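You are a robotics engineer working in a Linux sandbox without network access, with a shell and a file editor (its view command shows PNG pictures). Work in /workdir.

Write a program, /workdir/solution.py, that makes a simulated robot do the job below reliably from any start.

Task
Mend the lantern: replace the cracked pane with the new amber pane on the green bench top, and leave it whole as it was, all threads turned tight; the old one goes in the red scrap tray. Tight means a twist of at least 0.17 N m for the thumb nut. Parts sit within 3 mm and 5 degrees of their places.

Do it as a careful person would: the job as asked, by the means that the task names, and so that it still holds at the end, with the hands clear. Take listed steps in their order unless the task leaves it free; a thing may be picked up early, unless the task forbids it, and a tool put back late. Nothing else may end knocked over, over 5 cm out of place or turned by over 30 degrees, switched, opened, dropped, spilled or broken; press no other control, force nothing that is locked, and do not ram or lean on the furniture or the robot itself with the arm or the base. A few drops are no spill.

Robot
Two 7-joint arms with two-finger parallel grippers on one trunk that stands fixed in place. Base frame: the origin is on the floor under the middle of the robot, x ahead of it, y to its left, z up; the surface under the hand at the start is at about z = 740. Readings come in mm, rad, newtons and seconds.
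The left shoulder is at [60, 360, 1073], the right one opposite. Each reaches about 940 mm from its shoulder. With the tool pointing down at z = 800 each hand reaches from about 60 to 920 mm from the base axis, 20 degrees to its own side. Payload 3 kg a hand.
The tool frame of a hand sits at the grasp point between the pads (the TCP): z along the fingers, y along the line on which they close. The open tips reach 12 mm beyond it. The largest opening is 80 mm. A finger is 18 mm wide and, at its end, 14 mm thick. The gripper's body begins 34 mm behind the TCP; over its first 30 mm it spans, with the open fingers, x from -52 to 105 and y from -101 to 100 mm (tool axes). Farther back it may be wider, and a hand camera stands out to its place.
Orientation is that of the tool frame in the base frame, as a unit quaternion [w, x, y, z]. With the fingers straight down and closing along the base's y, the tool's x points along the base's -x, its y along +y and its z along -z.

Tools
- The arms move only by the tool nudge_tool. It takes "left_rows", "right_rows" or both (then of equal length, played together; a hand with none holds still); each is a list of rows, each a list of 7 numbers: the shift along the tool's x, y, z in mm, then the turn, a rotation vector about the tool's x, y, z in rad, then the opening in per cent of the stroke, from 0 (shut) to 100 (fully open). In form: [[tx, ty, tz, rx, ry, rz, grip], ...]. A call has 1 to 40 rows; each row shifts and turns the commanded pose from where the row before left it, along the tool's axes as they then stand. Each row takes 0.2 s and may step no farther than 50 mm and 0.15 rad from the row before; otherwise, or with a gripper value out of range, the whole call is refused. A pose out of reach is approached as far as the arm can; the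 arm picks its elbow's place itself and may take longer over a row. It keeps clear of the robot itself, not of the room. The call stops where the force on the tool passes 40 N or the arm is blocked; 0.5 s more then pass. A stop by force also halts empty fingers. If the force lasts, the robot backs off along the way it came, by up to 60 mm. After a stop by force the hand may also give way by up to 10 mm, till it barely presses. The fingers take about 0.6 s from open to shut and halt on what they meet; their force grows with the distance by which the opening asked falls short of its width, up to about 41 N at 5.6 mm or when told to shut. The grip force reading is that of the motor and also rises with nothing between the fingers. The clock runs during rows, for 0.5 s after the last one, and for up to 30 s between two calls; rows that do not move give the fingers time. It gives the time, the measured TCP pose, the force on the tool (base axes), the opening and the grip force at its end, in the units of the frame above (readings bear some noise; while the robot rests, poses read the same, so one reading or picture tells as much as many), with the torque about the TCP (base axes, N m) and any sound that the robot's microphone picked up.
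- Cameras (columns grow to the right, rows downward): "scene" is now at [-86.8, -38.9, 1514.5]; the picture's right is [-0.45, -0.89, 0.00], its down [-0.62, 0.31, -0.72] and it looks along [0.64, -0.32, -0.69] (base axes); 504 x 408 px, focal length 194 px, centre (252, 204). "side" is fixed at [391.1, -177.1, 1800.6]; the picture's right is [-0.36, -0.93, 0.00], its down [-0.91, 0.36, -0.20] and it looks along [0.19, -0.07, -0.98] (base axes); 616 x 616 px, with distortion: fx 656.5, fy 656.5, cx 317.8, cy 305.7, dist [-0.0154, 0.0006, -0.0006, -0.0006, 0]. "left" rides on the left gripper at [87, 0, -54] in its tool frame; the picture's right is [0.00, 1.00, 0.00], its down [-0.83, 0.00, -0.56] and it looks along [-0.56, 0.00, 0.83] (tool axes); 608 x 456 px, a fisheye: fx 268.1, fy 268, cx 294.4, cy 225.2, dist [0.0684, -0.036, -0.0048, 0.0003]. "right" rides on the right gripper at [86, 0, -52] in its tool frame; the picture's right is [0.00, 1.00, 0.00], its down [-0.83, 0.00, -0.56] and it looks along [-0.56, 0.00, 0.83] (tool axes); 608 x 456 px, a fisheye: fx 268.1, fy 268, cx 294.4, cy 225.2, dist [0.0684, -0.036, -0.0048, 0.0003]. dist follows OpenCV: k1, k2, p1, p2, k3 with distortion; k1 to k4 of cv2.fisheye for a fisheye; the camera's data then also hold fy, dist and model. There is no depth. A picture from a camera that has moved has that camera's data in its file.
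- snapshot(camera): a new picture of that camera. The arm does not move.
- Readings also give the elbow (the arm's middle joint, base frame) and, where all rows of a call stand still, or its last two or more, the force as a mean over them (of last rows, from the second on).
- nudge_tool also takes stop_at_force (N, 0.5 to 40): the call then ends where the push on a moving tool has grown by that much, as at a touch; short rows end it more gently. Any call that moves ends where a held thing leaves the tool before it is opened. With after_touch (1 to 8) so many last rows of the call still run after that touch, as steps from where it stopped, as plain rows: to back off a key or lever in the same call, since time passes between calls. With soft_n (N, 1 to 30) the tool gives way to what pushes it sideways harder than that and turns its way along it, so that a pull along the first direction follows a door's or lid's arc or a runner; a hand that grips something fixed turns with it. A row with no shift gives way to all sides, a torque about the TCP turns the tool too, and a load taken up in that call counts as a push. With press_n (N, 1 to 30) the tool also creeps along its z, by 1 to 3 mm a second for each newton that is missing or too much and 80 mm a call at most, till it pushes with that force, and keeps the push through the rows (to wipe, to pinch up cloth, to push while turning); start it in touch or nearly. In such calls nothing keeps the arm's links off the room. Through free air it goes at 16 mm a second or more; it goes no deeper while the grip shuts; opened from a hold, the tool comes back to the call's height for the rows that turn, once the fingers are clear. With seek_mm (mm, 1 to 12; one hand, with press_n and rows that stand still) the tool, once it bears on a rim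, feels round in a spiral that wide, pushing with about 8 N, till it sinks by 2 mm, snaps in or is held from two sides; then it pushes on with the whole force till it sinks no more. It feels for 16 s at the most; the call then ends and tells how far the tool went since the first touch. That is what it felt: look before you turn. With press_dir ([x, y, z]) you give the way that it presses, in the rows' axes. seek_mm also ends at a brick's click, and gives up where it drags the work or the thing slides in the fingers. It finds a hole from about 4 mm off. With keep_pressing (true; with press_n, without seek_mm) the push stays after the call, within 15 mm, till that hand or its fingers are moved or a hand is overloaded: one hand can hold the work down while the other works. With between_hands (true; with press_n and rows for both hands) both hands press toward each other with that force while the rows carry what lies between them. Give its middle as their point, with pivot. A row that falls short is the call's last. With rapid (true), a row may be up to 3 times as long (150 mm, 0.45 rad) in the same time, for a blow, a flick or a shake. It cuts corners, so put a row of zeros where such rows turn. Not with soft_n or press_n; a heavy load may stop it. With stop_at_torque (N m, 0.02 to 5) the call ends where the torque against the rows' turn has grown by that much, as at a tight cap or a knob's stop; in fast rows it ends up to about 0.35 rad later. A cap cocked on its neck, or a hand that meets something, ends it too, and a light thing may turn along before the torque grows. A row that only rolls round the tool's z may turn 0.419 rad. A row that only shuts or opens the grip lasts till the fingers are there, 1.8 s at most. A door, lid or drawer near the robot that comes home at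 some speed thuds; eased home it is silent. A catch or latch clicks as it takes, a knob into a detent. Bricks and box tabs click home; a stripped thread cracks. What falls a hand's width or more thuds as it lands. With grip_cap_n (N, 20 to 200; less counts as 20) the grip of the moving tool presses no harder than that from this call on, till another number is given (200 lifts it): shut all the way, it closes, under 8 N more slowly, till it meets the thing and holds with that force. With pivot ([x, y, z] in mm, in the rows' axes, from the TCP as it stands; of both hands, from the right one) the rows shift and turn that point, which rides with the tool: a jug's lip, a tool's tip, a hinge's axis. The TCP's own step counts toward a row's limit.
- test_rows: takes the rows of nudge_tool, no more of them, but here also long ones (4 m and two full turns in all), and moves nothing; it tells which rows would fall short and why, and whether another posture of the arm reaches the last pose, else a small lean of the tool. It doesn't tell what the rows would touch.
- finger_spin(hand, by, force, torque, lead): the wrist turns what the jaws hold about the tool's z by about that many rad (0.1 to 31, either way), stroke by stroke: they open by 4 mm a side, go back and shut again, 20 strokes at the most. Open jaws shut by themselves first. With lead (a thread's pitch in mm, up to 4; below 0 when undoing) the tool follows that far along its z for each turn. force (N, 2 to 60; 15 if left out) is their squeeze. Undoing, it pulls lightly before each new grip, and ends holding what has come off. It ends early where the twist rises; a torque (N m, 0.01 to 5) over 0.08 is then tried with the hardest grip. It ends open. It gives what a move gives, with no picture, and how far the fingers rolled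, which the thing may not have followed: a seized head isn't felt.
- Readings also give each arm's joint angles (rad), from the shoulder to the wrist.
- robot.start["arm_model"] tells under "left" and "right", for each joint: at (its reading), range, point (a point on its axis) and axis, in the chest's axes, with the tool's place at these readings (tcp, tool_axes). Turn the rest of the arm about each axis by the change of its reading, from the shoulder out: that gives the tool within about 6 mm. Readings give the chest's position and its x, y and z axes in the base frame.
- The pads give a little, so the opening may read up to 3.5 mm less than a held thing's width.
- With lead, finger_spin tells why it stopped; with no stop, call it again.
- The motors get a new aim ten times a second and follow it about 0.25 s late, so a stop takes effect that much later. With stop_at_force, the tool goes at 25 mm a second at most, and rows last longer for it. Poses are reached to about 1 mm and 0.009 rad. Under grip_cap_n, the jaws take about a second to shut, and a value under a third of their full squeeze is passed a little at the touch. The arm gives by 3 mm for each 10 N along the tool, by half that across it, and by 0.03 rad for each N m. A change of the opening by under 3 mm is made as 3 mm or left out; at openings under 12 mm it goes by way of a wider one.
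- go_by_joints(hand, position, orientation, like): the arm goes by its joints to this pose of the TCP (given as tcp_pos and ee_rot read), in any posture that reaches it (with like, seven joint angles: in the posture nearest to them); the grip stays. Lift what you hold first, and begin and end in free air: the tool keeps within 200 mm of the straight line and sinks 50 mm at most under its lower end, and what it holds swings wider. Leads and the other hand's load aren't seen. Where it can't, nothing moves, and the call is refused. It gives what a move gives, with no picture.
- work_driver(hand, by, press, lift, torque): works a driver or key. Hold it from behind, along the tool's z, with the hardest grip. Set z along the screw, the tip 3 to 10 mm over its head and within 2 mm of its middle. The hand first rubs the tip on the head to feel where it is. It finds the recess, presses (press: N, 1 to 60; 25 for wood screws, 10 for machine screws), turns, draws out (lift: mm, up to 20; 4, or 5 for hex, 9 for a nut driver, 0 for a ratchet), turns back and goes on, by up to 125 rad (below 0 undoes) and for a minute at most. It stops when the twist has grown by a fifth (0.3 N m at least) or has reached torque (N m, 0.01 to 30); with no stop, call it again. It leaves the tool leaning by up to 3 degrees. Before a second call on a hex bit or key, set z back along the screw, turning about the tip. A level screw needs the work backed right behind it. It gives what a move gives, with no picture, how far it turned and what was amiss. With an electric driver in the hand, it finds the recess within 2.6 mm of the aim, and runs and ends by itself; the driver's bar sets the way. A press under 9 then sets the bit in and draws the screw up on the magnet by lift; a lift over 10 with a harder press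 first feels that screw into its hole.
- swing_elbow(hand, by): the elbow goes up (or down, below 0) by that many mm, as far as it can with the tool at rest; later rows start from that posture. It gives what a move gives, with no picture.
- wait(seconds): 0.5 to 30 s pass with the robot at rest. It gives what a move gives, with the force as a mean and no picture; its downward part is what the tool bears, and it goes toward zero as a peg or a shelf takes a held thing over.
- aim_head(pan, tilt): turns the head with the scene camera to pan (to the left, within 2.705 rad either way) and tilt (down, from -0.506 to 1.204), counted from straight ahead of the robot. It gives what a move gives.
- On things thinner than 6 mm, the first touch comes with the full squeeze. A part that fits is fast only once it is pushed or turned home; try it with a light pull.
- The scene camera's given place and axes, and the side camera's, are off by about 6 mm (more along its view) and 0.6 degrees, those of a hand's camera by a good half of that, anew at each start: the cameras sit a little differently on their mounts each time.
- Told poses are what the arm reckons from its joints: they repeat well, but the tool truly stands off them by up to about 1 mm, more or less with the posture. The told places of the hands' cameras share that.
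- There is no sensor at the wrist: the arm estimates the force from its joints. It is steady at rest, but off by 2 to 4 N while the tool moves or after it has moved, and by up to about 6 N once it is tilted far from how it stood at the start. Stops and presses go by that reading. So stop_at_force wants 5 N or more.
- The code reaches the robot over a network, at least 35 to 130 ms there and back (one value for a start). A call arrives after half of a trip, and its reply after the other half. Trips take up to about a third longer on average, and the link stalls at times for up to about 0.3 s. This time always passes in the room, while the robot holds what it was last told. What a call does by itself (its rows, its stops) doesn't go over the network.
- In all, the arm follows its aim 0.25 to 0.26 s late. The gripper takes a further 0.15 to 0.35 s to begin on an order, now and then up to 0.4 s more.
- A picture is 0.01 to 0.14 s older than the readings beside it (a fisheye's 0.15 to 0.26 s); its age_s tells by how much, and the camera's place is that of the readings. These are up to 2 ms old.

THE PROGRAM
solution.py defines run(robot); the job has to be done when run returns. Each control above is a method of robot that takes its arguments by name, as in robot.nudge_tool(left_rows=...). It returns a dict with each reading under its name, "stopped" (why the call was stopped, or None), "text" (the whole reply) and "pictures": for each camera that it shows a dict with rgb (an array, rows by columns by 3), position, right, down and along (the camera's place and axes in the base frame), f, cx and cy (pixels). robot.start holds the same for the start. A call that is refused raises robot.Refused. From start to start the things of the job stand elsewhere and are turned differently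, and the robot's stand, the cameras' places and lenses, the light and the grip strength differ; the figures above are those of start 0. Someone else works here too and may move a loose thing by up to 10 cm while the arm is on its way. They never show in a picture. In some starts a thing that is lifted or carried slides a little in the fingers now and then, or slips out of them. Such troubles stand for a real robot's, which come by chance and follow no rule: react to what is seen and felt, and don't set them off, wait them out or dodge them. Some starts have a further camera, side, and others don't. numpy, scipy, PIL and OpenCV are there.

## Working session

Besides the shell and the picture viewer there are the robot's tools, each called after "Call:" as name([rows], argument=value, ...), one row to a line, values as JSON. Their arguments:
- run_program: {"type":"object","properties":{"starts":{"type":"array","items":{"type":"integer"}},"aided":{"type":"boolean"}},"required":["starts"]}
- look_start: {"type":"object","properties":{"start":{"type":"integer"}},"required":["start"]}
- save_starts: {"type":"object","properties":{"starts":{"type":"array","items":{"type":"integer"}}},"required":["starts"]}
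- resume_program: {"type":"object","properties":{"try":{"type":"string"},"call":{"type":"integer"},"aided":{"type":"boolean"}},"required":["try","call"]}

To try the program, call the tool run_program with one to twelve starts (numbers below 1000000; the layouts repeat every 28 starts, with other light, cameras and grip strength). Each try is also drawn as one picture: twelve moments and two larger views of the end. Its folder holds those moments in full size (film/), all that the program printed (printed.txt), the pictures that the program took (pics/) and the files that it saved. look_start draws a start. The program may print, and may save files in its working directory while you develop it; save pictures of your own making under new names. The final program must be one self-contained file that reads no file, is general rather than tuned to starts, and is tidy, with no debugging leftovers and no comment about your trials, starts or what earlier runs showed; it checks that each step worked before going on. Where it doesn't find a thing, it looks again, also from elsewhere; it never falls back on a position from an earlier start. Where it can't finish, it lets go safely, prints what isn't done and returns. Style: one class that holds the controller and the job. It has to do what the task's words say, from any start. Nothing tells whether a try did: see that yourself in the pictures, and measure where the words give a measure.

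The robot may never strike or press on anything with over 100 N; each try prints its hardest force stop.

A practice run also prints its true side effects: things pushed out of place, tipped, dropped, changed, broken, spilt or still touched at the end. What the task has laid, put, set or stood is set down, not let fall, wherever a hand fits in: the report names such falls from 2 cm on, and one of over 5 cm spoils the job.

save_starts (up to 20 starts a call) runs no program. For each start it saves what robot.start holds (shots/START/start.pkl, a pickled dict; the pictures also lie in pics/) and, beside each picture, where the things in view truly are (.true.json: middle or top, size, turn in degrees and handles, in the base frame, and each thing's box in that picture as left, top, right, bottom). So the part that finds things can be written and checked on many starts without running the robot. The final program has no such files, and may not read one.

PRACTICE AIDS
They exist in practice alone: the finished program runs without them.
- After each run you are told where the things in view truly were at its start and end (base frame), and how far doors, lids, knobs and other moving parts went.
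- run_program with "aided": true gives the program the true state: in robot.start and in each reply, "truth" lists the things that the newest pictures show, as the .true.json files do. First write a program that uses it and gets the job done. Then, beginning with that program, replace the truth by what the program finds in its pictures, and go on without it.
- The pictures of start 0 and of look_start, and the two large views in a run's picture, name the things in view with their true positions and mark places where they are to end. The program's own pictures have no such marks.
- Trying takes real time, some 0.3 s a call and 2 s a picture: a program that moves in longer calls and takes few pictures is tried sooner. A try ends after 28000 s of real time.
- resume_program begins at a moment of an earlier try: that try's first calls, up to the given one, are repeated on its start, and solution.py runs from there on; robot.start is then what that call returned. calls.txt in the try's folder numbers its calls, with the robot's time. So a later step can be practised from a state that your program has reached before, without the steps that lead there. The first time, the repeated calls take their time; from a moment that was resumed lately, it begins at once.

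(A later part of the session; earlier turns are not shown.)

View /workdir/runs/083_start289/film.png

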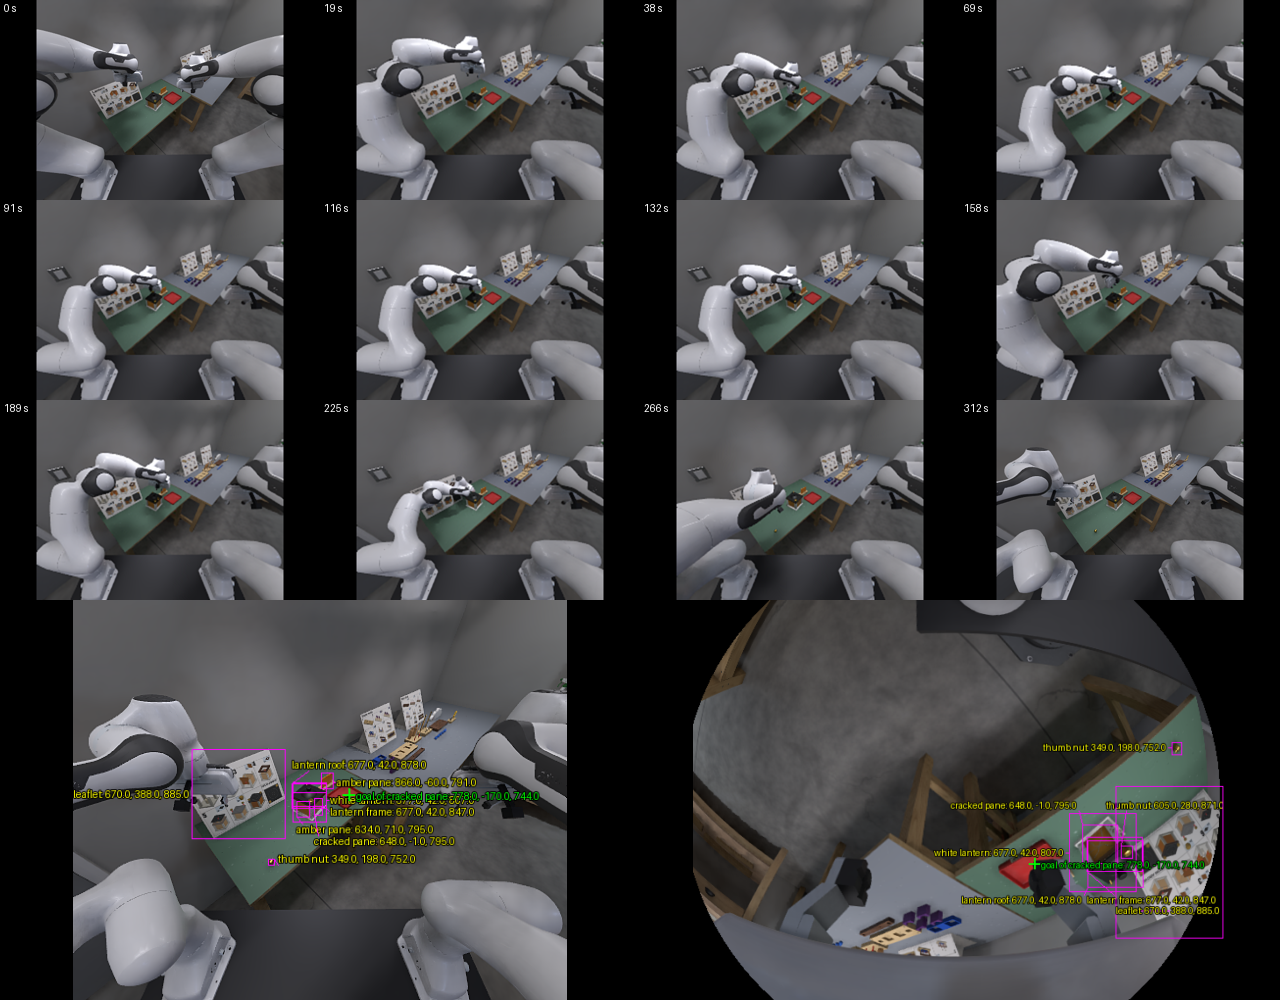

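```bash
cd /workdir && wc -l src/*.py core.py && cat harness.py && cat stub.py
```

```text
   111 src/a_geometry.py
    78 src/b_models.py
   409 src/c_vision.py
   337 src/d_job.py
   302 src/e_job.py
   505 src/f_job.py
  1742 core.py
  3484 total
"""dev harness: logging + checkpoints around core.LanternMender"""
import sys,os,pickle,time,json,traceback,builtins
sys.path.insert(0,'/workdir')
import numpy as np, core
from core import *
np.set_printoptions(suppress=True,precision=2,linewidth=250)
LOG=None;QUIET=[];SHARES=[];STEP=[0]
def log(*a):
    global LOG
    if LOG is None: LOG=open('log.txt','w')
    print(*a,file=LOG,flush=True)
class Proxy:
    def __init__(s,r,n0=0):
        s.r=r;s.n=n0;s.t=r.start.get('time_s',0);s.start=r.start;s.Refused=r.Refused;s.truth=r.start.get('truth',[]);s.m=None;s.snaps=0;s.verbose=True
    def heldlog(s):
        m=s.m;T=m.tool()@m.hold;h={'nut':11,'roof':24,'frame':7,'pane':43.5}[m.held.kind];c=carry_points(T,(0,0,h))
        t=min([t for t in s.truth if m.held.kind in t['name']] or [None],key=lambda t:t and np.linalg.norm(np.array(t['centre'])-c))
        if t:
            d=(np.array(t['centre'])-c)
            if np.linalg.norm(d)>3.5: log('    HELD off',d,'tilt',t['tilt'],round(np.degrees(tilt_of(T))))
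    def __getattr__(s,name):
        f=getattr(s.r,name)
        def g(**k):
            o=f(**k);s.n+=1;s.t=o.get('time_s',s.t)
            if name=='snapshot': s.snaps+=1;s.truth=o.get('truth',[]);s.m and s.m.held and s.heldlog();log(f'  #{s.n} snap',*[f"[{t['name']} {t['centre']} yaw{t['yaw']} tilt{t['tilt']}]" for t in s.truth if t.get('tilt',0)>2 and not(s.m and s.m.held and s.m.held.kind in t['name'])])
            else:
                h=s.m.hand if s.m else 'right'
                extra=[l.replace('the force on the tool changed by as much as was asked','force').replace('; the commanded pose','|').split('|')[0].replace('stopped in ','').replace(' (right hand)','').replace(' (left hand)','')[:150] for l in o['text'].split('\n') if l and not l.startswith(('left','right','time_s','chest','head'))]
                rows=k.get(h+'_rows',[])
                opt={a:b for a,b in k.items() if not a.endswith('_rows')}
                if name=='test_rows': log(f'  #{s.n} test',o['text'][:200].replace('\n',' '))
                if h+'_tcp_pos' in o and name!='test_rows': log(f"  #{s.n} [{s.t:.0f}] {name if name!='nudge_tool' else len(rows)} {opt or ''} p{o[h+'_tcp_pos']} F{o[h+'_contact_force']} Mz{o[h+'_moment'][2]} w{o[h+'_gripper_width']} q7 {o[h+'_joint angles'][6]} Q{[round(q,2) for q in o[h+'_joint angles'][:6]]} E{[round(q) for q in o[h+'_elbow']]}",*extra)
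            return o
        return g
def fmt(T): return f"({T[0,3]:.1f},{T[1,3]:.1f},{T[2,3]:.1f} yaw{np.degrees(yaw_of(T)):.1f} tilt{np.degrees(np.arccos(min(1,abs(T[2,2])))):.1f})"
def install(m,P):
    f0=core.fit;BUSY=[0];mv=core.make_view;REC=open('fits.pkl','wb')
    def make_view(*a,**k):
        v=mv(*a,**k);v.k=P.snaps;v.n=P.n;return v
    core.make_view=make_view
    def fit(item,views,*a,**k):
        if BUSY[0]:
            r=f0(item,views,*a,**k);SHARES.append(r.share);return r
        if len(a)==4 and a[2]==(8,5,3,2,2): return f0(item,views,*a,**k)
        if k.get('reaches')==(6,2): 
            r=f0(item,views,*a,**k);QUIET.append(f'{r.count}/{r.share:.2f}');return r
        rec=dict(item=thing(item.solids,item.T),views=[dict(k=v.k,n=v.n,mount=inverse(v.told)@v.T,hidden_by=v.hidden_by) for v in views],a=a,k=k,truth=P.truth,hand=m.hand)
        r=f0(item,views,*a,**k);rec['r']=r;pickle.dump(rec,REC);REC.flush();c=carry_points(r.T,np.mean([np.min([s.middle-s.half for s in item.solids[:1]],0),np.max([s.middle+s.half for s in item.solids[:1]],0)],0))
        T=[t for t in P.truth if 'centre' in t];tt=''
        want={id(NUT):'nut',id(ROOF):'roof',id(FRAME):'frame',id(TRAY):'tray'}.get(id(item.solids),'pane' if item.solids[0] is PANE[0] else 'white lantern')
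        T=[t for t in T if want in t['name']]
        if T:
            t=min(T,key=lambda t:np.linalg.norm(np.array(t['centre'])-c))
            top=carry_points(r.T,[0,0,t['size'][2]/2]);tt=f" err{top-np.array(t['centre'])} {np.degrees(wrapped(yaw_of(r.T)-np.radians(t['yaw']),np.pi/2)):.1f} tilt{t['tilt']}"
        log(f"    fit {want} {len(views)}v share {r.share:.2f} n{r.count} {fmt(r.T)} moved{r.T[:3,3]-item.T[:3,3]}{tt}")
        return r
    core.fit=fit
    s0=core.search
    def search(*a,**k):
        r=s0(*a,**k);log('    search',a[1][0][0],*[f'{s:.2f}@{T[0,3]:.0f},{T[1,3]:.0f},{T[2,3]:.0f}/{np.degrees(yaw_of(T)):.0f}' for s,T in r]);return r
    core.search=search
    p0=core.pane_shift
    def ps(v,T):
        r=p0(v,T);t=min([t for t in P.truth if t['name']=='amber pane'] or [dict(centre=[0,0,0])],key=lambda t:np.linalg.norm(np.array(t['centre'])-T[:3,3]));log('    pane_shift',r,'true',carry_points(inverse(T),t['centre']));return r
    core.pane_shift=ps
    c0=core.crack_share
    def crack(*a):
        r=c0(*a)
        if r>=0: log("    crack",fmt(a[1]),round(r,3))
        return r
    core.crack_share=crack
    b0=LanternMender.best_fit
    def best_fit(self,item,views,guesses,**k):
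        BUSY[0]=len(guesses)>3;r=b0(self,item,views,guesses,**k)
        if BUSY[0]: log('    best of',len(guesses),f'{len(views)}v',f'{r.share:.2f}',r.count,r.count and fmt(r.T),r.count and r.T[:3,2],[(t['centre'],t['yaw'],t['tilt']) for t in P.truth if getattr(item,'kind','?') in t['name']])
        BUSY[0]=0;return r
    LanternMender.best_fit=best_fit
    SEE=open('see.pkl','wb')
    def meta(views): return [dict(k=v.k,n=v.n,mount=inverse(v.told)@v.T,hidden_by=v.hidden_by) for v in views]
    def mine(kind): return [(t['centre'],t['yaw'],t['tilt']) for t in P.truth if kind in t['name'] and 'centre' in t and not (kind=='pane' and t['centre'][2]==795 and t['tilt']==0)]
    g0=core.sightings
    def sightings(views,solids,things,around):
        r=g0(views,solids,things,around);log('    sightings',len(views),np.round(r).tolist())
        pickle.dump(dict(what='sight',views=meta(views),solids=solids,things=things,around=around,truth=P.truth,r=r),SEE);SEE.flush();return r
    core.sightings=sightings
    o0=LanternMender.make_out;t0=core.tally;LAST=[0,[]]
    def tally(*a):
        LAST[0]=t0(*a);return LAST[0]
    core.tally=tally
    def make_out(self,part,views,place):
        rec=dict(what='make',views=meta(views),solids=part.solids,things=[thing(t.solids,t.T) for t in (self.bench,*self.things())],place=place,truth=P.truth,kind=part.kind)
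        BUSY[0]=1;SHARES.clear();r=o0(self,part,views,place);BUSY[0]=0;rec['T']=part.T;pickle.dump(rec,SEE);SEE.flush()
        h={'nut':11,'roof':24,'frame':7,'pane':43.5}[part.kind]
        log('    MADE',part.kind,len(views),r and f'{carry_points(self.where(part),(0,0,h)).round(1).tolist()} yaw{np.degrees(yaw_of(self.where(part))):.0f} tilt{np.degrees(tilt_of(self.where(part))):.0f} seated{int(part.seated)}','best',max([(round(float(v+s),2),round(float(v),2)) for v,s in zip(LAST[0]@probes(part.solids)[1],SHARES)]),'TRUE',mine(part.kind));return r
    LanternMender.make_out=make_out
    i0=LanternMender.sits_in_place
    def sits_in_place(self,part,views,least=0):
        f=f0(thing(part.solids,self.lantern.T@part.home),views,self.things(),SNUG,(3,2,2));log(f'    SITS {part.kind} {len(views)}v {f.share:.2f} n{f.count}');b=BUSY[0];BUSY[0]=1;r=i0(self,part,views,least);BUSY[0]=b;log("    sits",r);return r
    LanternMender.sits_in_place=sits_in_place
    a0=LanternMender.awkward_grasp
    def awkward_grasp(self,part):
        t=time.process_time();G=a0(self,part);T=self.where(part)@G;log(f'    awkward tip{lean_of(G):.2f} lean{lean_of(T):.2f} cam{T[2,0]:.2f} G{G[:3,3]} stretch{self.stretch(T):.0f} cpu{time.process_time()-t:.1f}');return G
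    LanternMender.awkward_grasp=awkward_grasp
    for name in 'find take lift let_go park regrasp seat lower lay_in_tray unscrew screw_down dragged stroke_range comes_off check_hold calibrate'.split()+EXTRA:
        def wrap(name,f):
            def g(self,*a,**k):
                name=='dragged' or log(f' > {name}',*[getattr(x,'name','') for x in a]);r=f(self,*a,**k)
                if name=='check_hold': log('    hold',self.hold[:3,3],Rotation.from_matrix(self.hold[:3,:3]@np.diag([1,-1,-1])).as_rotvec().round(3).tolist())
                elif name=='dragged': log(f' < dragged {r:.3f}',*QUIET[:6],[t['yaw'] for t in P.truth if t['name']=='white lantern']);QUIET.clear()
                elif r is not None and name!='calibrate': log(f' < {name}',r)
                return r
            return g
        if hasattr(LanternMender,name): setattr(LanternMender,name,wrap(name,getattr(LanternMender,name)))
EXTRA=['has_tipped','unwind','recover','set_right','give_up','tray_holds_pane']
def run(robot,resume=None,until=None,before=None):
    first=0
    if resume:
        ck=pickle.load(open(resume,'rb'));P=Proxy(robot,ck['n']);P.start=ck['start']
        m=LanternMender.__new__(LanternMender);m.__dict__.update(ck['vars']);m.robot=P;vars(m).setdefault('stray',None);first=ck['step']
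        for p in m.parts:
            s=p.solids;vars(p).update(KINDS[p.kind]);vars(p).setdefault('misses',[]);p.solids=PANE+RACK if len(s)>len(p.solids) else p.solids
    else:
        P=Proxy(robot);m=LanternMender(P)
    P.m=m;install(m,P)
    if before: before(m)
    all_steps=m.steps;t0=time.time()
    def steps():
        out=[]
        for k,(name,f) in enumerate(all_steps()):
            if k<first or (until is not None and k>until): continue
            def g(k=k,name=name,f=f):
                STEP[0]=k;log(f'== step {k} {name} call {P.n} t {P.t:.0f} real {time.time()-t0:.0f} cpu {time.process_time():.0f}')
                v={a:b for a,b in vars(m).items() if a!='robot' and not callable(b)}
                pickle.dump(dict(vars=v,n=P.n,step=k,start={a:b for a,b in P.start.items() if a!='pictures'}),open(f'ck{k}.pkl','wb'))
                try: f()
                except BaseException as e:
                    log('EXC',repr(e).replace('RuntimeError','Astray') if m.stray else repr(e),*[f.name for f in traceback.extract_tb(e.__traceback__) if f.name not in('g','<lambda>')]);raise
            out.append((name,g))
        return out
    m.steps=steps
    m.mend()
    log(f'== end call {P.n} t {P.t:.0f} real {time.time()-t0:.0f} cpu {time.process_time():.0f}')

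def forced(chances,seed=0,times=(0.5,6)):
    """before-hook: open the fingers at a random moment after the first lift-off of a step"""
    def before(m):
        rng=np.random.default_rng(int(abs(m.robot.start['right_tcp_pos'][0])*100+abs(m.robot.start['left_tcp_pos'][1])*7)+seed)
        due=[None];done=set();p0=m.play;l0=m.lift;P=m.robot
        def lift():
            key=(id(m.held),STEP[0])
            if key not in done:
                done.add(key)
                if rng.random()<chances.get(STEP[0],chances.get(m.held.kind,0)): due[0]=P.t+rng.uniform(*times)
            l0()
        def play(poses,openings=None,**k):
            if due[0] is not None and (not m.held or k): due[0]=None
            if due[0] is not None:
                n=max(0,int((due[0]-P.t)/0.2)-1)
                if n<min(len(poses),36):
                    due[0]=None;part,m.held=m.held,None;poses=(poses+poses[-1:]*3)[:n+3]
                    p0(poses,[0]*n+[part.width+10]*3);m.held=part;m.opening=0;log('  FORCED drop',part.kind,fmt(m.tool()))
                    m.lose(part,'forced')
            return p0(poses,openings,**k)
        m.play=play;m.lift=lift
    return before

def missing(steps=(7,8,9),by=3.5,times=1):
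    """before-hook: the first lowering of these steps is aimed beside the place"""
    def before(m):
        l0=m.lower;done=[];rng=np.random.default_rng(int(abs(m.robot.start['right_tcp_pos'][0])*100+abs(m.robot.start['left_tcp_pos'][1])*7))
        def lower(goal,depth):
            if STEP[0] in steps and done.count(STEP[0])<times:
                done.append(STEP[0]);c=(goal@m.hold)[:3,3];a=rng.uniform(0,6.28)
                off=pose(by*heading(a)*(2 if m.held.kind=='nut' else .6))@turned_about(c,rng.choice([-1,1])*by/73*.7*UP)
                log('  FORCED miss');goal=off@goal;m.move(at_height(goal,m.aim[2,3]),rest=2)
            return l0(goal,depth)
        m.lower=lower
    return before
import sys;sys.path.insert(0,"/workdir")
import harness
def run(robot):
    harness.run(robot)
```

```bash
cd /workdir && cat src/d_job.py
```

```text
# ---------------------------------------------------------------------------------- the job

ROLLS = (-3.63, 2.05)  # what the last joint can do, counted from where the camera faces the shoulder
EASY_ROLLS = (-3.1, 1.6)  # what it can do wherever the elbow is
STRETCH = (250.0, 716.0)  # how far the wrist may be from the shoulder
ELBOW_UP = (0.0, 0.0, 2.1, 0.0, 1.05, 0.0)  # the angles of the joints after the first, with the upper arm straight up
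GIVE = 0.35  # how far the arm yields along the tool for each newton
PITCH, THREAD = 1.0, 6.0  # a nut's rise per turn, and how far it is screwed on
NUT_GRIP = 15.5  # the height of the TCP over a nut's underside
TIGHT = 0.17  # N m
PULL = 0.1  # the last of a nut's way goes in turns this short
QUARTERS = np.arange(4) * np.pi / 2
MOUNT_PLAY = (4, 4, 8, 0.01, 0.01, 0.01)

MAX_LEAN = 0.87  # how far the hand may lean from straight down
ALL_ROUND, HALF_ROUND = np.arange(0, 2 * np.pi, 0.25), np.arange(0, np.pi, 0.1)


def tipped(grasps, tips):
    """The grasps turned about the line on which the fingers close; above 0 the camera's side goes up."""
    return [G @ pose(turn=(0, tip, 0)) for G in grasps for tip in tips]


def ever_more_tipped(grasps):
    """Lists of the grasps tipped ever farther; less so toward the camera, which would meet the bench."""
    return [tipped(grasps, (tip, -0.65 * tip)) for tip in np.arange(0, 3.6, 0.1)]


def endwise(middle):
    """Grasps from all round on the two ends of a part."""
    return [upright(0, 0, middle, yaw) @ pose(turn=(side * np.pi / 2, 0, 0)) for yaw in ALL_ROUND for side in (-1, 1)]


def anyhow(middle):
    """Grasps from all sides on a part that is about as round as a ball."""
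    return [pose((0, 0, middle), turn) @ pose((0, 0, -3)) for turn in Rotation.random(2000, 0).as_rotvec()]


def across_bar(sides, y, z, places):
    """Grasps from above across a bar that runs along x, at these places on it."""
    return [upright(0, 0, 0, side) @ tool_down((x, y, z), yaw) for side in sides for x in places for yaw in (0, np.pi)]


def stud_holes(*heights):
    return [((x, y, z), np.sign(x * y)) for x in (-WALL, WALL) for y in (-WALL, WALL) for z in heights]


def turned_about(point, turn):
    return pose(point, turn) @ pose(np.negative(point))


# What is known of each kind of part:
#   width, opening: how wide it is where it is held, and how far the fingers open to go round it
#   depth: how far it rises before it is free of its seat
#   period, flip: the turns after which it looks the same; mimic: the one after which it nearly does
#   keying: the turns after which it goes into its place again; the way round that it was comes first
#   marks, holes: the pattern that it is sought by, and its spots with a hole (1) or without (-1)
#   grasps: the tool's usual poses on it
#   awkward, rises: lists of further ones, the better first, and how much higher the fingers may be set
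KINDS = {
    "nut": dict(solids=NUT, width=24.0, opening=36.0, depth=8.0, keying=[0.25],
                period=0.25, flip=np.eye(4), mimic=turned_about((0, 0, 12), (np.pi, 0, 0)),
                marks=top_marks(NUT[:1], 0), holes=[((0, 0, 0), 1), ((0, 0, 22), -1)],
                grasps=[tool_down((0, 0, NUT_GRIP), yaw) for yaw in ALL_ROUND],
                awkward=[*ever_more_tipped([tool_down((0, 0, 14.5), yaw) for yaw in ALL_ROUND]),
                         endwise(11), anyhow(11)],
                rises=(0, 5, 10)),
    "roof": dict(solids=ROOF, width=27.0, opening=50.0, depth=20.0, keying=[2 * np.pi, np.pi],
                 period=np.pi / 2, flip=np.eye(4), mimic=upright(0, 0, 0, np.pi / 2),
                 marks=top_marks(ROOF[:1], 0), holes=stud_holes(6),
                 grasps=[tool_down((0, 0, 42), yaw) for yaw in QUARTERS],
                 awkward=ever_more_tipped([tool_down((0, 0, 42), yaw) for yaw in ALL_ROUND]), rises=(0, 5)),
    "frame": dict(solids=FRAME, width=24.0, opening=42.0, depth=34.0, keying=[2 * np.pi, np.pi],
                  period=np.pi / 2, flip=turned_about((0, 0, 7), unit(np.array([1, 1, 0])) * np.pi),
                  mimic=upright(0, 0, 0, np.pi / 2), marks=top_marks(FRAME, 0), holes=stud_holes(0, 14),
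                  grasps=across_bar(QUARTERS, -WALL, 14, [0]),
                  awkward=ever_more_tipped(across_bar(QUARTERS, -WALL, 13, (-20, 0, 20))), rises=(0, 4)),
    "pane": dict(solids=PANE, width=5.0, opening=22.0, depth=88.0, keying=[np.pi],
                 period=np.pi, flip=turned_about(PANE[0].middle, (np.pi, 0, 0)),
                 mimic=turned_about(PANE[0].middle, (0, np.pi / 2, 0)), marks=top_marks(PANE + RACK, -8), holes=[],
                 grasps=across_bar([0], 0, PANE_TOP - 8, [0]),
                 awkward=[tipped(across_bar([0], 0, PANE_TOP - 10, (-33, -22, -12, 12, 22, 33)),
                                 np.arange(-0.85, 0.86, 0.05))],
                 rises=(0,)),
}
BROAD = ("roof", "frame")  # these hide much from the camera, and tip in the fingers when they bear on a stud


def new_part(kind, name, home=None):
    """A part that is seated at home, its pose in the lantern, or else is at T: stood there, or fallen.
    spot is the place on the bench that is booked for it, misses are the tool's poses that failed to grasp it."""
    return Record(**KINDS[kind], kind=kind, name=name, home=home, seated=home is not None, fallen=False,
                  T=None, spot=None, misses=[])


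def seated_solids(parts, count=None):
    """The solids, or the first count of them, of each of the parts that is seated, in the lantern's frame."""
    return [s for part in parts if part.seated for s in moved(part.solids[:count], part.home)]


class LanternMender:
    """The controller and the job. A step that can't be done raises a RuntimeError that says why."""

    def __init__(self, robot):
        self.robot, self.state = robot, robot.start
        self.use("right")
        self.mount = np.eye(4)  # where the hand's camera truly sits, from where it is told to
        self.held, self.hold = None, None  # the part in the hand, and its pose in the tool frame
        self.stray = None  # the part that has left the fingers, or isn't where it was put
        self.nuts = [new_part("nut", "a thumb nut", upright(x, y, SEAT["nut"], 0)) for x, y in STUDS]
        self.roof = new_part("roof", "the roof", upright(0, 0, SEAT["roof"], 0))
        self.frame = new_part("frame", "the frame", upright(0, 0, SEAT["frame"], 0))
        self.panes = [new_part("pane", "a pane", upright(0, 0, 0, yaw) @ pose((0, -WALL, SEAT["pane"])))
                      for yaw in QUARTERS]
        self.new_pane = new_part("pane", "the new pane")
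        self.new_pane.solids = PANE + RACK  # till it is lifted, the two are sought as one
        self.parts = [*self.nuts, self.roof, self.frame, *self.panes, self.new_pane]
        self.lantern = thing(BODY, None, kind="lantern", name="the lantern", period=np.pi)
        self.tray = thing(TRAY, None, kind="tray", name="the scrap tray", period=np.pi,
                          marks=top_marks([solid("red", (-85, 85), (-75, 75), (0, 25))], 0))
        self.rack, self.fixtures = thing(RACK, None), []
        self.old_pane = self.bench = self.cells = self.bare = self.leeway = None
        self.assemble()

    # ------------------------------------------------------------------------------ the arm

    def use(self, hand):
        self.hand, self.side = hand, 1 if hand == "right" else -1
        self.shoulder = np.add(self.robot.start["chest position"], self.robot.start["arm_model"][hand]["point"][0])
        self.aim, self.opening = self.tool(), min(80.0, self.read("gripper_width"))

    def read(self, name):
        return self.state[f"{self.hand}_{name}"]

    def tool(self):
        w, x, y, z = self.read("ee_rot")
        return pose(self.read("tcp_pos"), Rotation.from_quat([x, y, z, w]).as_rotvec())

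    def rows(self, poses, openings):
        """The rows that lead from the present aim through these poses, as the tools' argument."""
        rows = [[*(inverse(A) @ B)[:3, 3], *turn_between(A, B), opening / 0.8]
                for A, B, opening in zip([self.aim, *poses], poses, openings)]
        return {f"{self.hand}_rows": np.round(rows, 6).tolist()}

    def play(self, poses, openings=None, **options):
        """Run one row for each pose, with these openings or the present one. True if nothing stopped them."""
        openings = openings or [self.opening] * len(poses)
        for first in range(0, len(poses), 40):
            last = min(first + 40, len(poses))
            self.state = self.robot.nudge_tool(**self.rows(poses[first:last], openings[first:last]), **options)
            self.aim, self.opening = poses[last - 1], openings[last - 1]
            if self.state["stopped"] or "seek_mm" in options:
                self.aim = self.tool()
            if "press_n" in options and not self.state["stopped"]:
                self.aim = at_height(self.aim, self.tool()[2, 3] - GIVE * options["press_n"])
            if self.held and self.read("gripper_width") < self.held.width - 3.6:
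                self.lose(self.held, "slipped out of the fingers")
            if self.state["stopped"]:
                return False
        return True

    def set_opening(self, width):
        self.play([self.aim], [width])

    def eased(self):
        """The aim at which the hand no longer presses down."""
        return at_height(self.aim, max(self.aim[2, 3], self.tool()[2, 3]))

    def heed_reading(self):
        """In free air, take half of what the tool lacks of its aim for a lasting error."""
        error = inverse(self.aim) @ self.tool()
        self.aim = self.aim @ pose(error[:3, 3] / 2, turn_between(np.eye(4), error) / 2)

    def wrist(self, T):
        out = T[:3, 3] - self.shoulder
        return T[:3, 3] - 207 * T[:3, 2] - 88 * unit(out - T[:3, 2] * (out @ T[:3, 2]))

    def yaw_for(self, place, roll):
        return bearing(place - self.shoulder) + np.pi - self.side * roll

    def attitude(self, T):
        """The hand's lean from straight down, as a rotation vector, and the roll of its last joint."""
        lean = unit(np.cross(-UP, T[:3, 2])) * lean_of(T)
        roll = self.side * (self.yaw_for(T[:3, 3], 0) - yaw_of(pose(turn=-lean) @ T))
        return lean, wrapped(roll - np.mean(ROLLS)) + np.mean(ROLLS)

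    def stretch(self, T):
        return np.linalg.norm(self.wrist(T) - self.shoulder)

    def reaches(self, T):
        """Whether the arm gets there. Far out, the elbow has no choice and the whole roll can be used;
        close in, the wrist is bent too far for the fingers to point outward."""
        least, most = ROLLS if self.stretch(T) > 550 else EASY_ROLLS
        outward = max(0, T[:3, 2] @ heading(bearing(T[:3, 3] - self.shoulder)))
        return (lean_of(T) < MAX_LEAN and STRETCH[0] + 220 * outward < self.stretch(T) < STRETCH[1]
                and least <= self.attitude(T)[1] <= most)

    def strain(self, T):
        """How awkward a pose is for the arm."""
        beyond = max(0, self.stretch(T) - 690, STRETCH[0] + 200 * lean_of(T) - self.stretch(T))
        return 3 * abs(self.attitude(T)[1]) + 40 * lean_of(T) + 0.5 * beyond

    def can_follow(self, goal):
        """Whether the robot says that the arm can go from where it is to goal. Asked for leaning poses only."""
        if lean_of(goal) < 0.2:
            return True
        poses = self.line(self.aim, goal)
        poses = poses[::-(len(poses) // 40 + 1)][::-1]
        return "fall short" not in self.robot.test_rows(**self.rows(poses, [self.opening] * len(poses)))["text"]

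    def line(self, A, B, step=40.0):
        """The poses of a straight move, rolling the way that the last joint can follow."""
        ends = []
        for T in (A, B):
            lean, roll = self.attitude(T)
            ends.append(np.array([*T[:3, 3], *lean, self.yaw_for(T[:3, 3], roll)]))
        change = ends[1] - ends[0]
        count = max(np.linalg.norm(change[:3]) / step, (np.linalg.norm(change[3:6]) + abs(change[6])) / 0.14)
        return [pose(s[:3], s[3:6]) @ tool_down((0, 0, 0), s[6]) for s in np.linspace(*ends, int(count) + 2)[1:]]

    def move(self, goal, step=40.0, rest=0, **options):
        return self.play(self.line(self.aim, goal, step) + [goal] * rest, **options)

    def align(self, goal):
        """Go exactly to a pose close by, through free air."""
        for _ in range(3):
            self.move(goal, step=15, rest=1)
            self.heed_reading()
            if gap(self.tool(), goal) < 0.7:
                break

    def descend(self, goal, step=2.0):
        """Go gently down to goal, or till the hand bears on something. Tells how far it stays above."""
        for _ in range(6):
            before = self.tool()[2, 3]
            if self.move(goal, step, stop_at_force=6) or not goal[2, 3] + 2 < self.tool()[2, 3] < before - 1:
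                break
        return self.tool()[2, 3] - goal[2, 3]

    # ------------------------------------------------------------------------ finding a way

    def assemble(self):
        """Bring the lantern's model, and the pattern it is sought by, up to date with its parts."""
        self.lantern.solids = BODY + seated_solids(self.parts)
        topmost = (seated_solids([self.roof, *self.nuts], 1) or seated_solids([self.frame])
                   or BODY[:1] + POSTS + seated_solids(self.parts))
        self.lantern.marks = top_marks(topmost)

    def where(self, part):
        return self.lantern.T @ part.home if part.seated else part.T

    def parked(self, part):
        """Whether the part stands upright and flat on the bench."""
        return not part.seated and part.T[2, 3] + tilt_of(part.T) * size_of(part.solids) / 2 < BENCH + 4

    def things(self, but=None):
        """All that is known to stand on the bench."""
        loose = [part for part in self.parts if not part.seated and part is not self.held]
        return [item for item in (self.lantern, self.tray, self.rack, *self.fixtures, *loose)
                if item is not but and item.T is not None]

    def rooms(self, poses, width=None, things=None):
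        """For each pose of the tool, how far hand and forearm stay off the things and the bench.
        With width, the fingers at that opening count too, and so does the part that they hold."""
        things = self.things() if things is None else things
        moving = [thing(HAND, np.eye(4))]
        if width is not None:
            moving += [thing(fingers(width), np.eye(4))] + ([thing(self.held.solids, self.hold)] if self.held else [])
        fixed, own = outline(things), outline(moving)
        for T in poses:
            points, theirs = carry_points(T, own), carry_points(inverse(T), fixed)
            forearm = self.wrist(T) + np.outer(np.arange(0, 300, 20), unit(self.shoulder - self.wrist(T)))
            yield min(points[:, 2].min() - BENCH, *(distance_to(item, theirs).min() for item in moving),
                      *(distance_to(item, points).min() for item in things),
                      *(distance_to(item, forearm).min() - 60 for item in things))

    def route(self, goal):
        """The poses of the lowest way to goal that keeps clear of everything, if there is one."""
        start = self.aim
        margin = min(20, *self.rooms([start, goal], self.opening)) - 1.5
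        routes = [[start, goal]] if gap(start, goal) < 40 else []
        for first, back in ((0, 0), (0, 100), (100, 100)):
            for level in BENCH + np.arange(80, 420, 30):
                leave, arrive = (at_height(T, max(level, T[2, 3], goal[2, 3])) for T in (start, goal))
                corners = [shifted(T, by * heading(bearing(self.shoulder - T[:3, 3])))
                           for T, by in ((leave, first), (leave, back), (arrive, back), (arrive, first))]
                routes.append([start, *corners, goal])
        for route in routes:
            legs = [(A, B) for A, B in zip(route, route[1:]) if not np.allclose(A, B)]
            probes = [T for leg in legs for T in self.line(*leg, step=20)]
            if (all(STRETCH[0] - 25 < self.stretch(T) < STRETCH[1] + 4 for T in probes)
                    and all(room > margin for room in self.rooms(probes, self.opening))):
                return [T for A, B in legs for T in self.line(A, B) + [B]] + [goal] * 3
        return None

    def follow(self, route):
        """Run along the route. True if the tool got to its end."""
        if not self.play(route):
            raise RuntimeError("the arm met something on its way")
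        lack = inverse(self.tool()) @ route[-1]
        if np.linalg.norm(lack[:3, 3]) > 8 or np.linalg.norm(turn_between(self.tool(), route[-1])) > 0.05:
            self.aim = self.tool()
            return False
        self.heed_reading()
        return True

    def unwind(self):
        """Bring the arm back into its usual posture, with the elbow up. This is done high over the bench,
        so far out that the upper arm stands straight: there the shoulder can turn with the tool at rest."""
        yaw = bearing(self.lantern.T[:3, 3] - self.shoulder)
        goal = at_height(tool_down(self.shoulder + 540 * heading(yaw), yaw + np.pi), BENCH + 350)
        route = self.route(goal)
        if route:
            self.follow(route)
            x, y, z, w = Rotation.from_matrix(goal[:3, :3]).as_quat().tolist()
            with suppress(self.robot.Refused):
                self.state = self.robot.swing_elbow(hand=self.hand, by=300)
                self.state = self.robot.go_by_joints(hand=self.hand, position=goal[:3, 3].tolist(),
                                                     orientation=[w, x, y, z], like=[self.side * yaw, *ELBOW_UP])
            self.aim = self.tool()

    def travel(self, goal):
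        """Go to goal; if the arm falls short, once more from its usual posture."""
        route = self.route(goal)
        if route and self.follow(route):
            return
        self.unwind()
        route = self.route(goal)
        if not route or not self.follow(route):
            raise RuntimeError("the arm can't get to where it has to go")

    def usable(self, poses, margin=15.0, width=None):
        """Those of the poses that are in reach and leave the hand this much room."""
        poses = [T for T in poses if self.reaches(T)]
        return [T for T, room in zip(poses, self.rooms(poses, width)) if room > margin]
```

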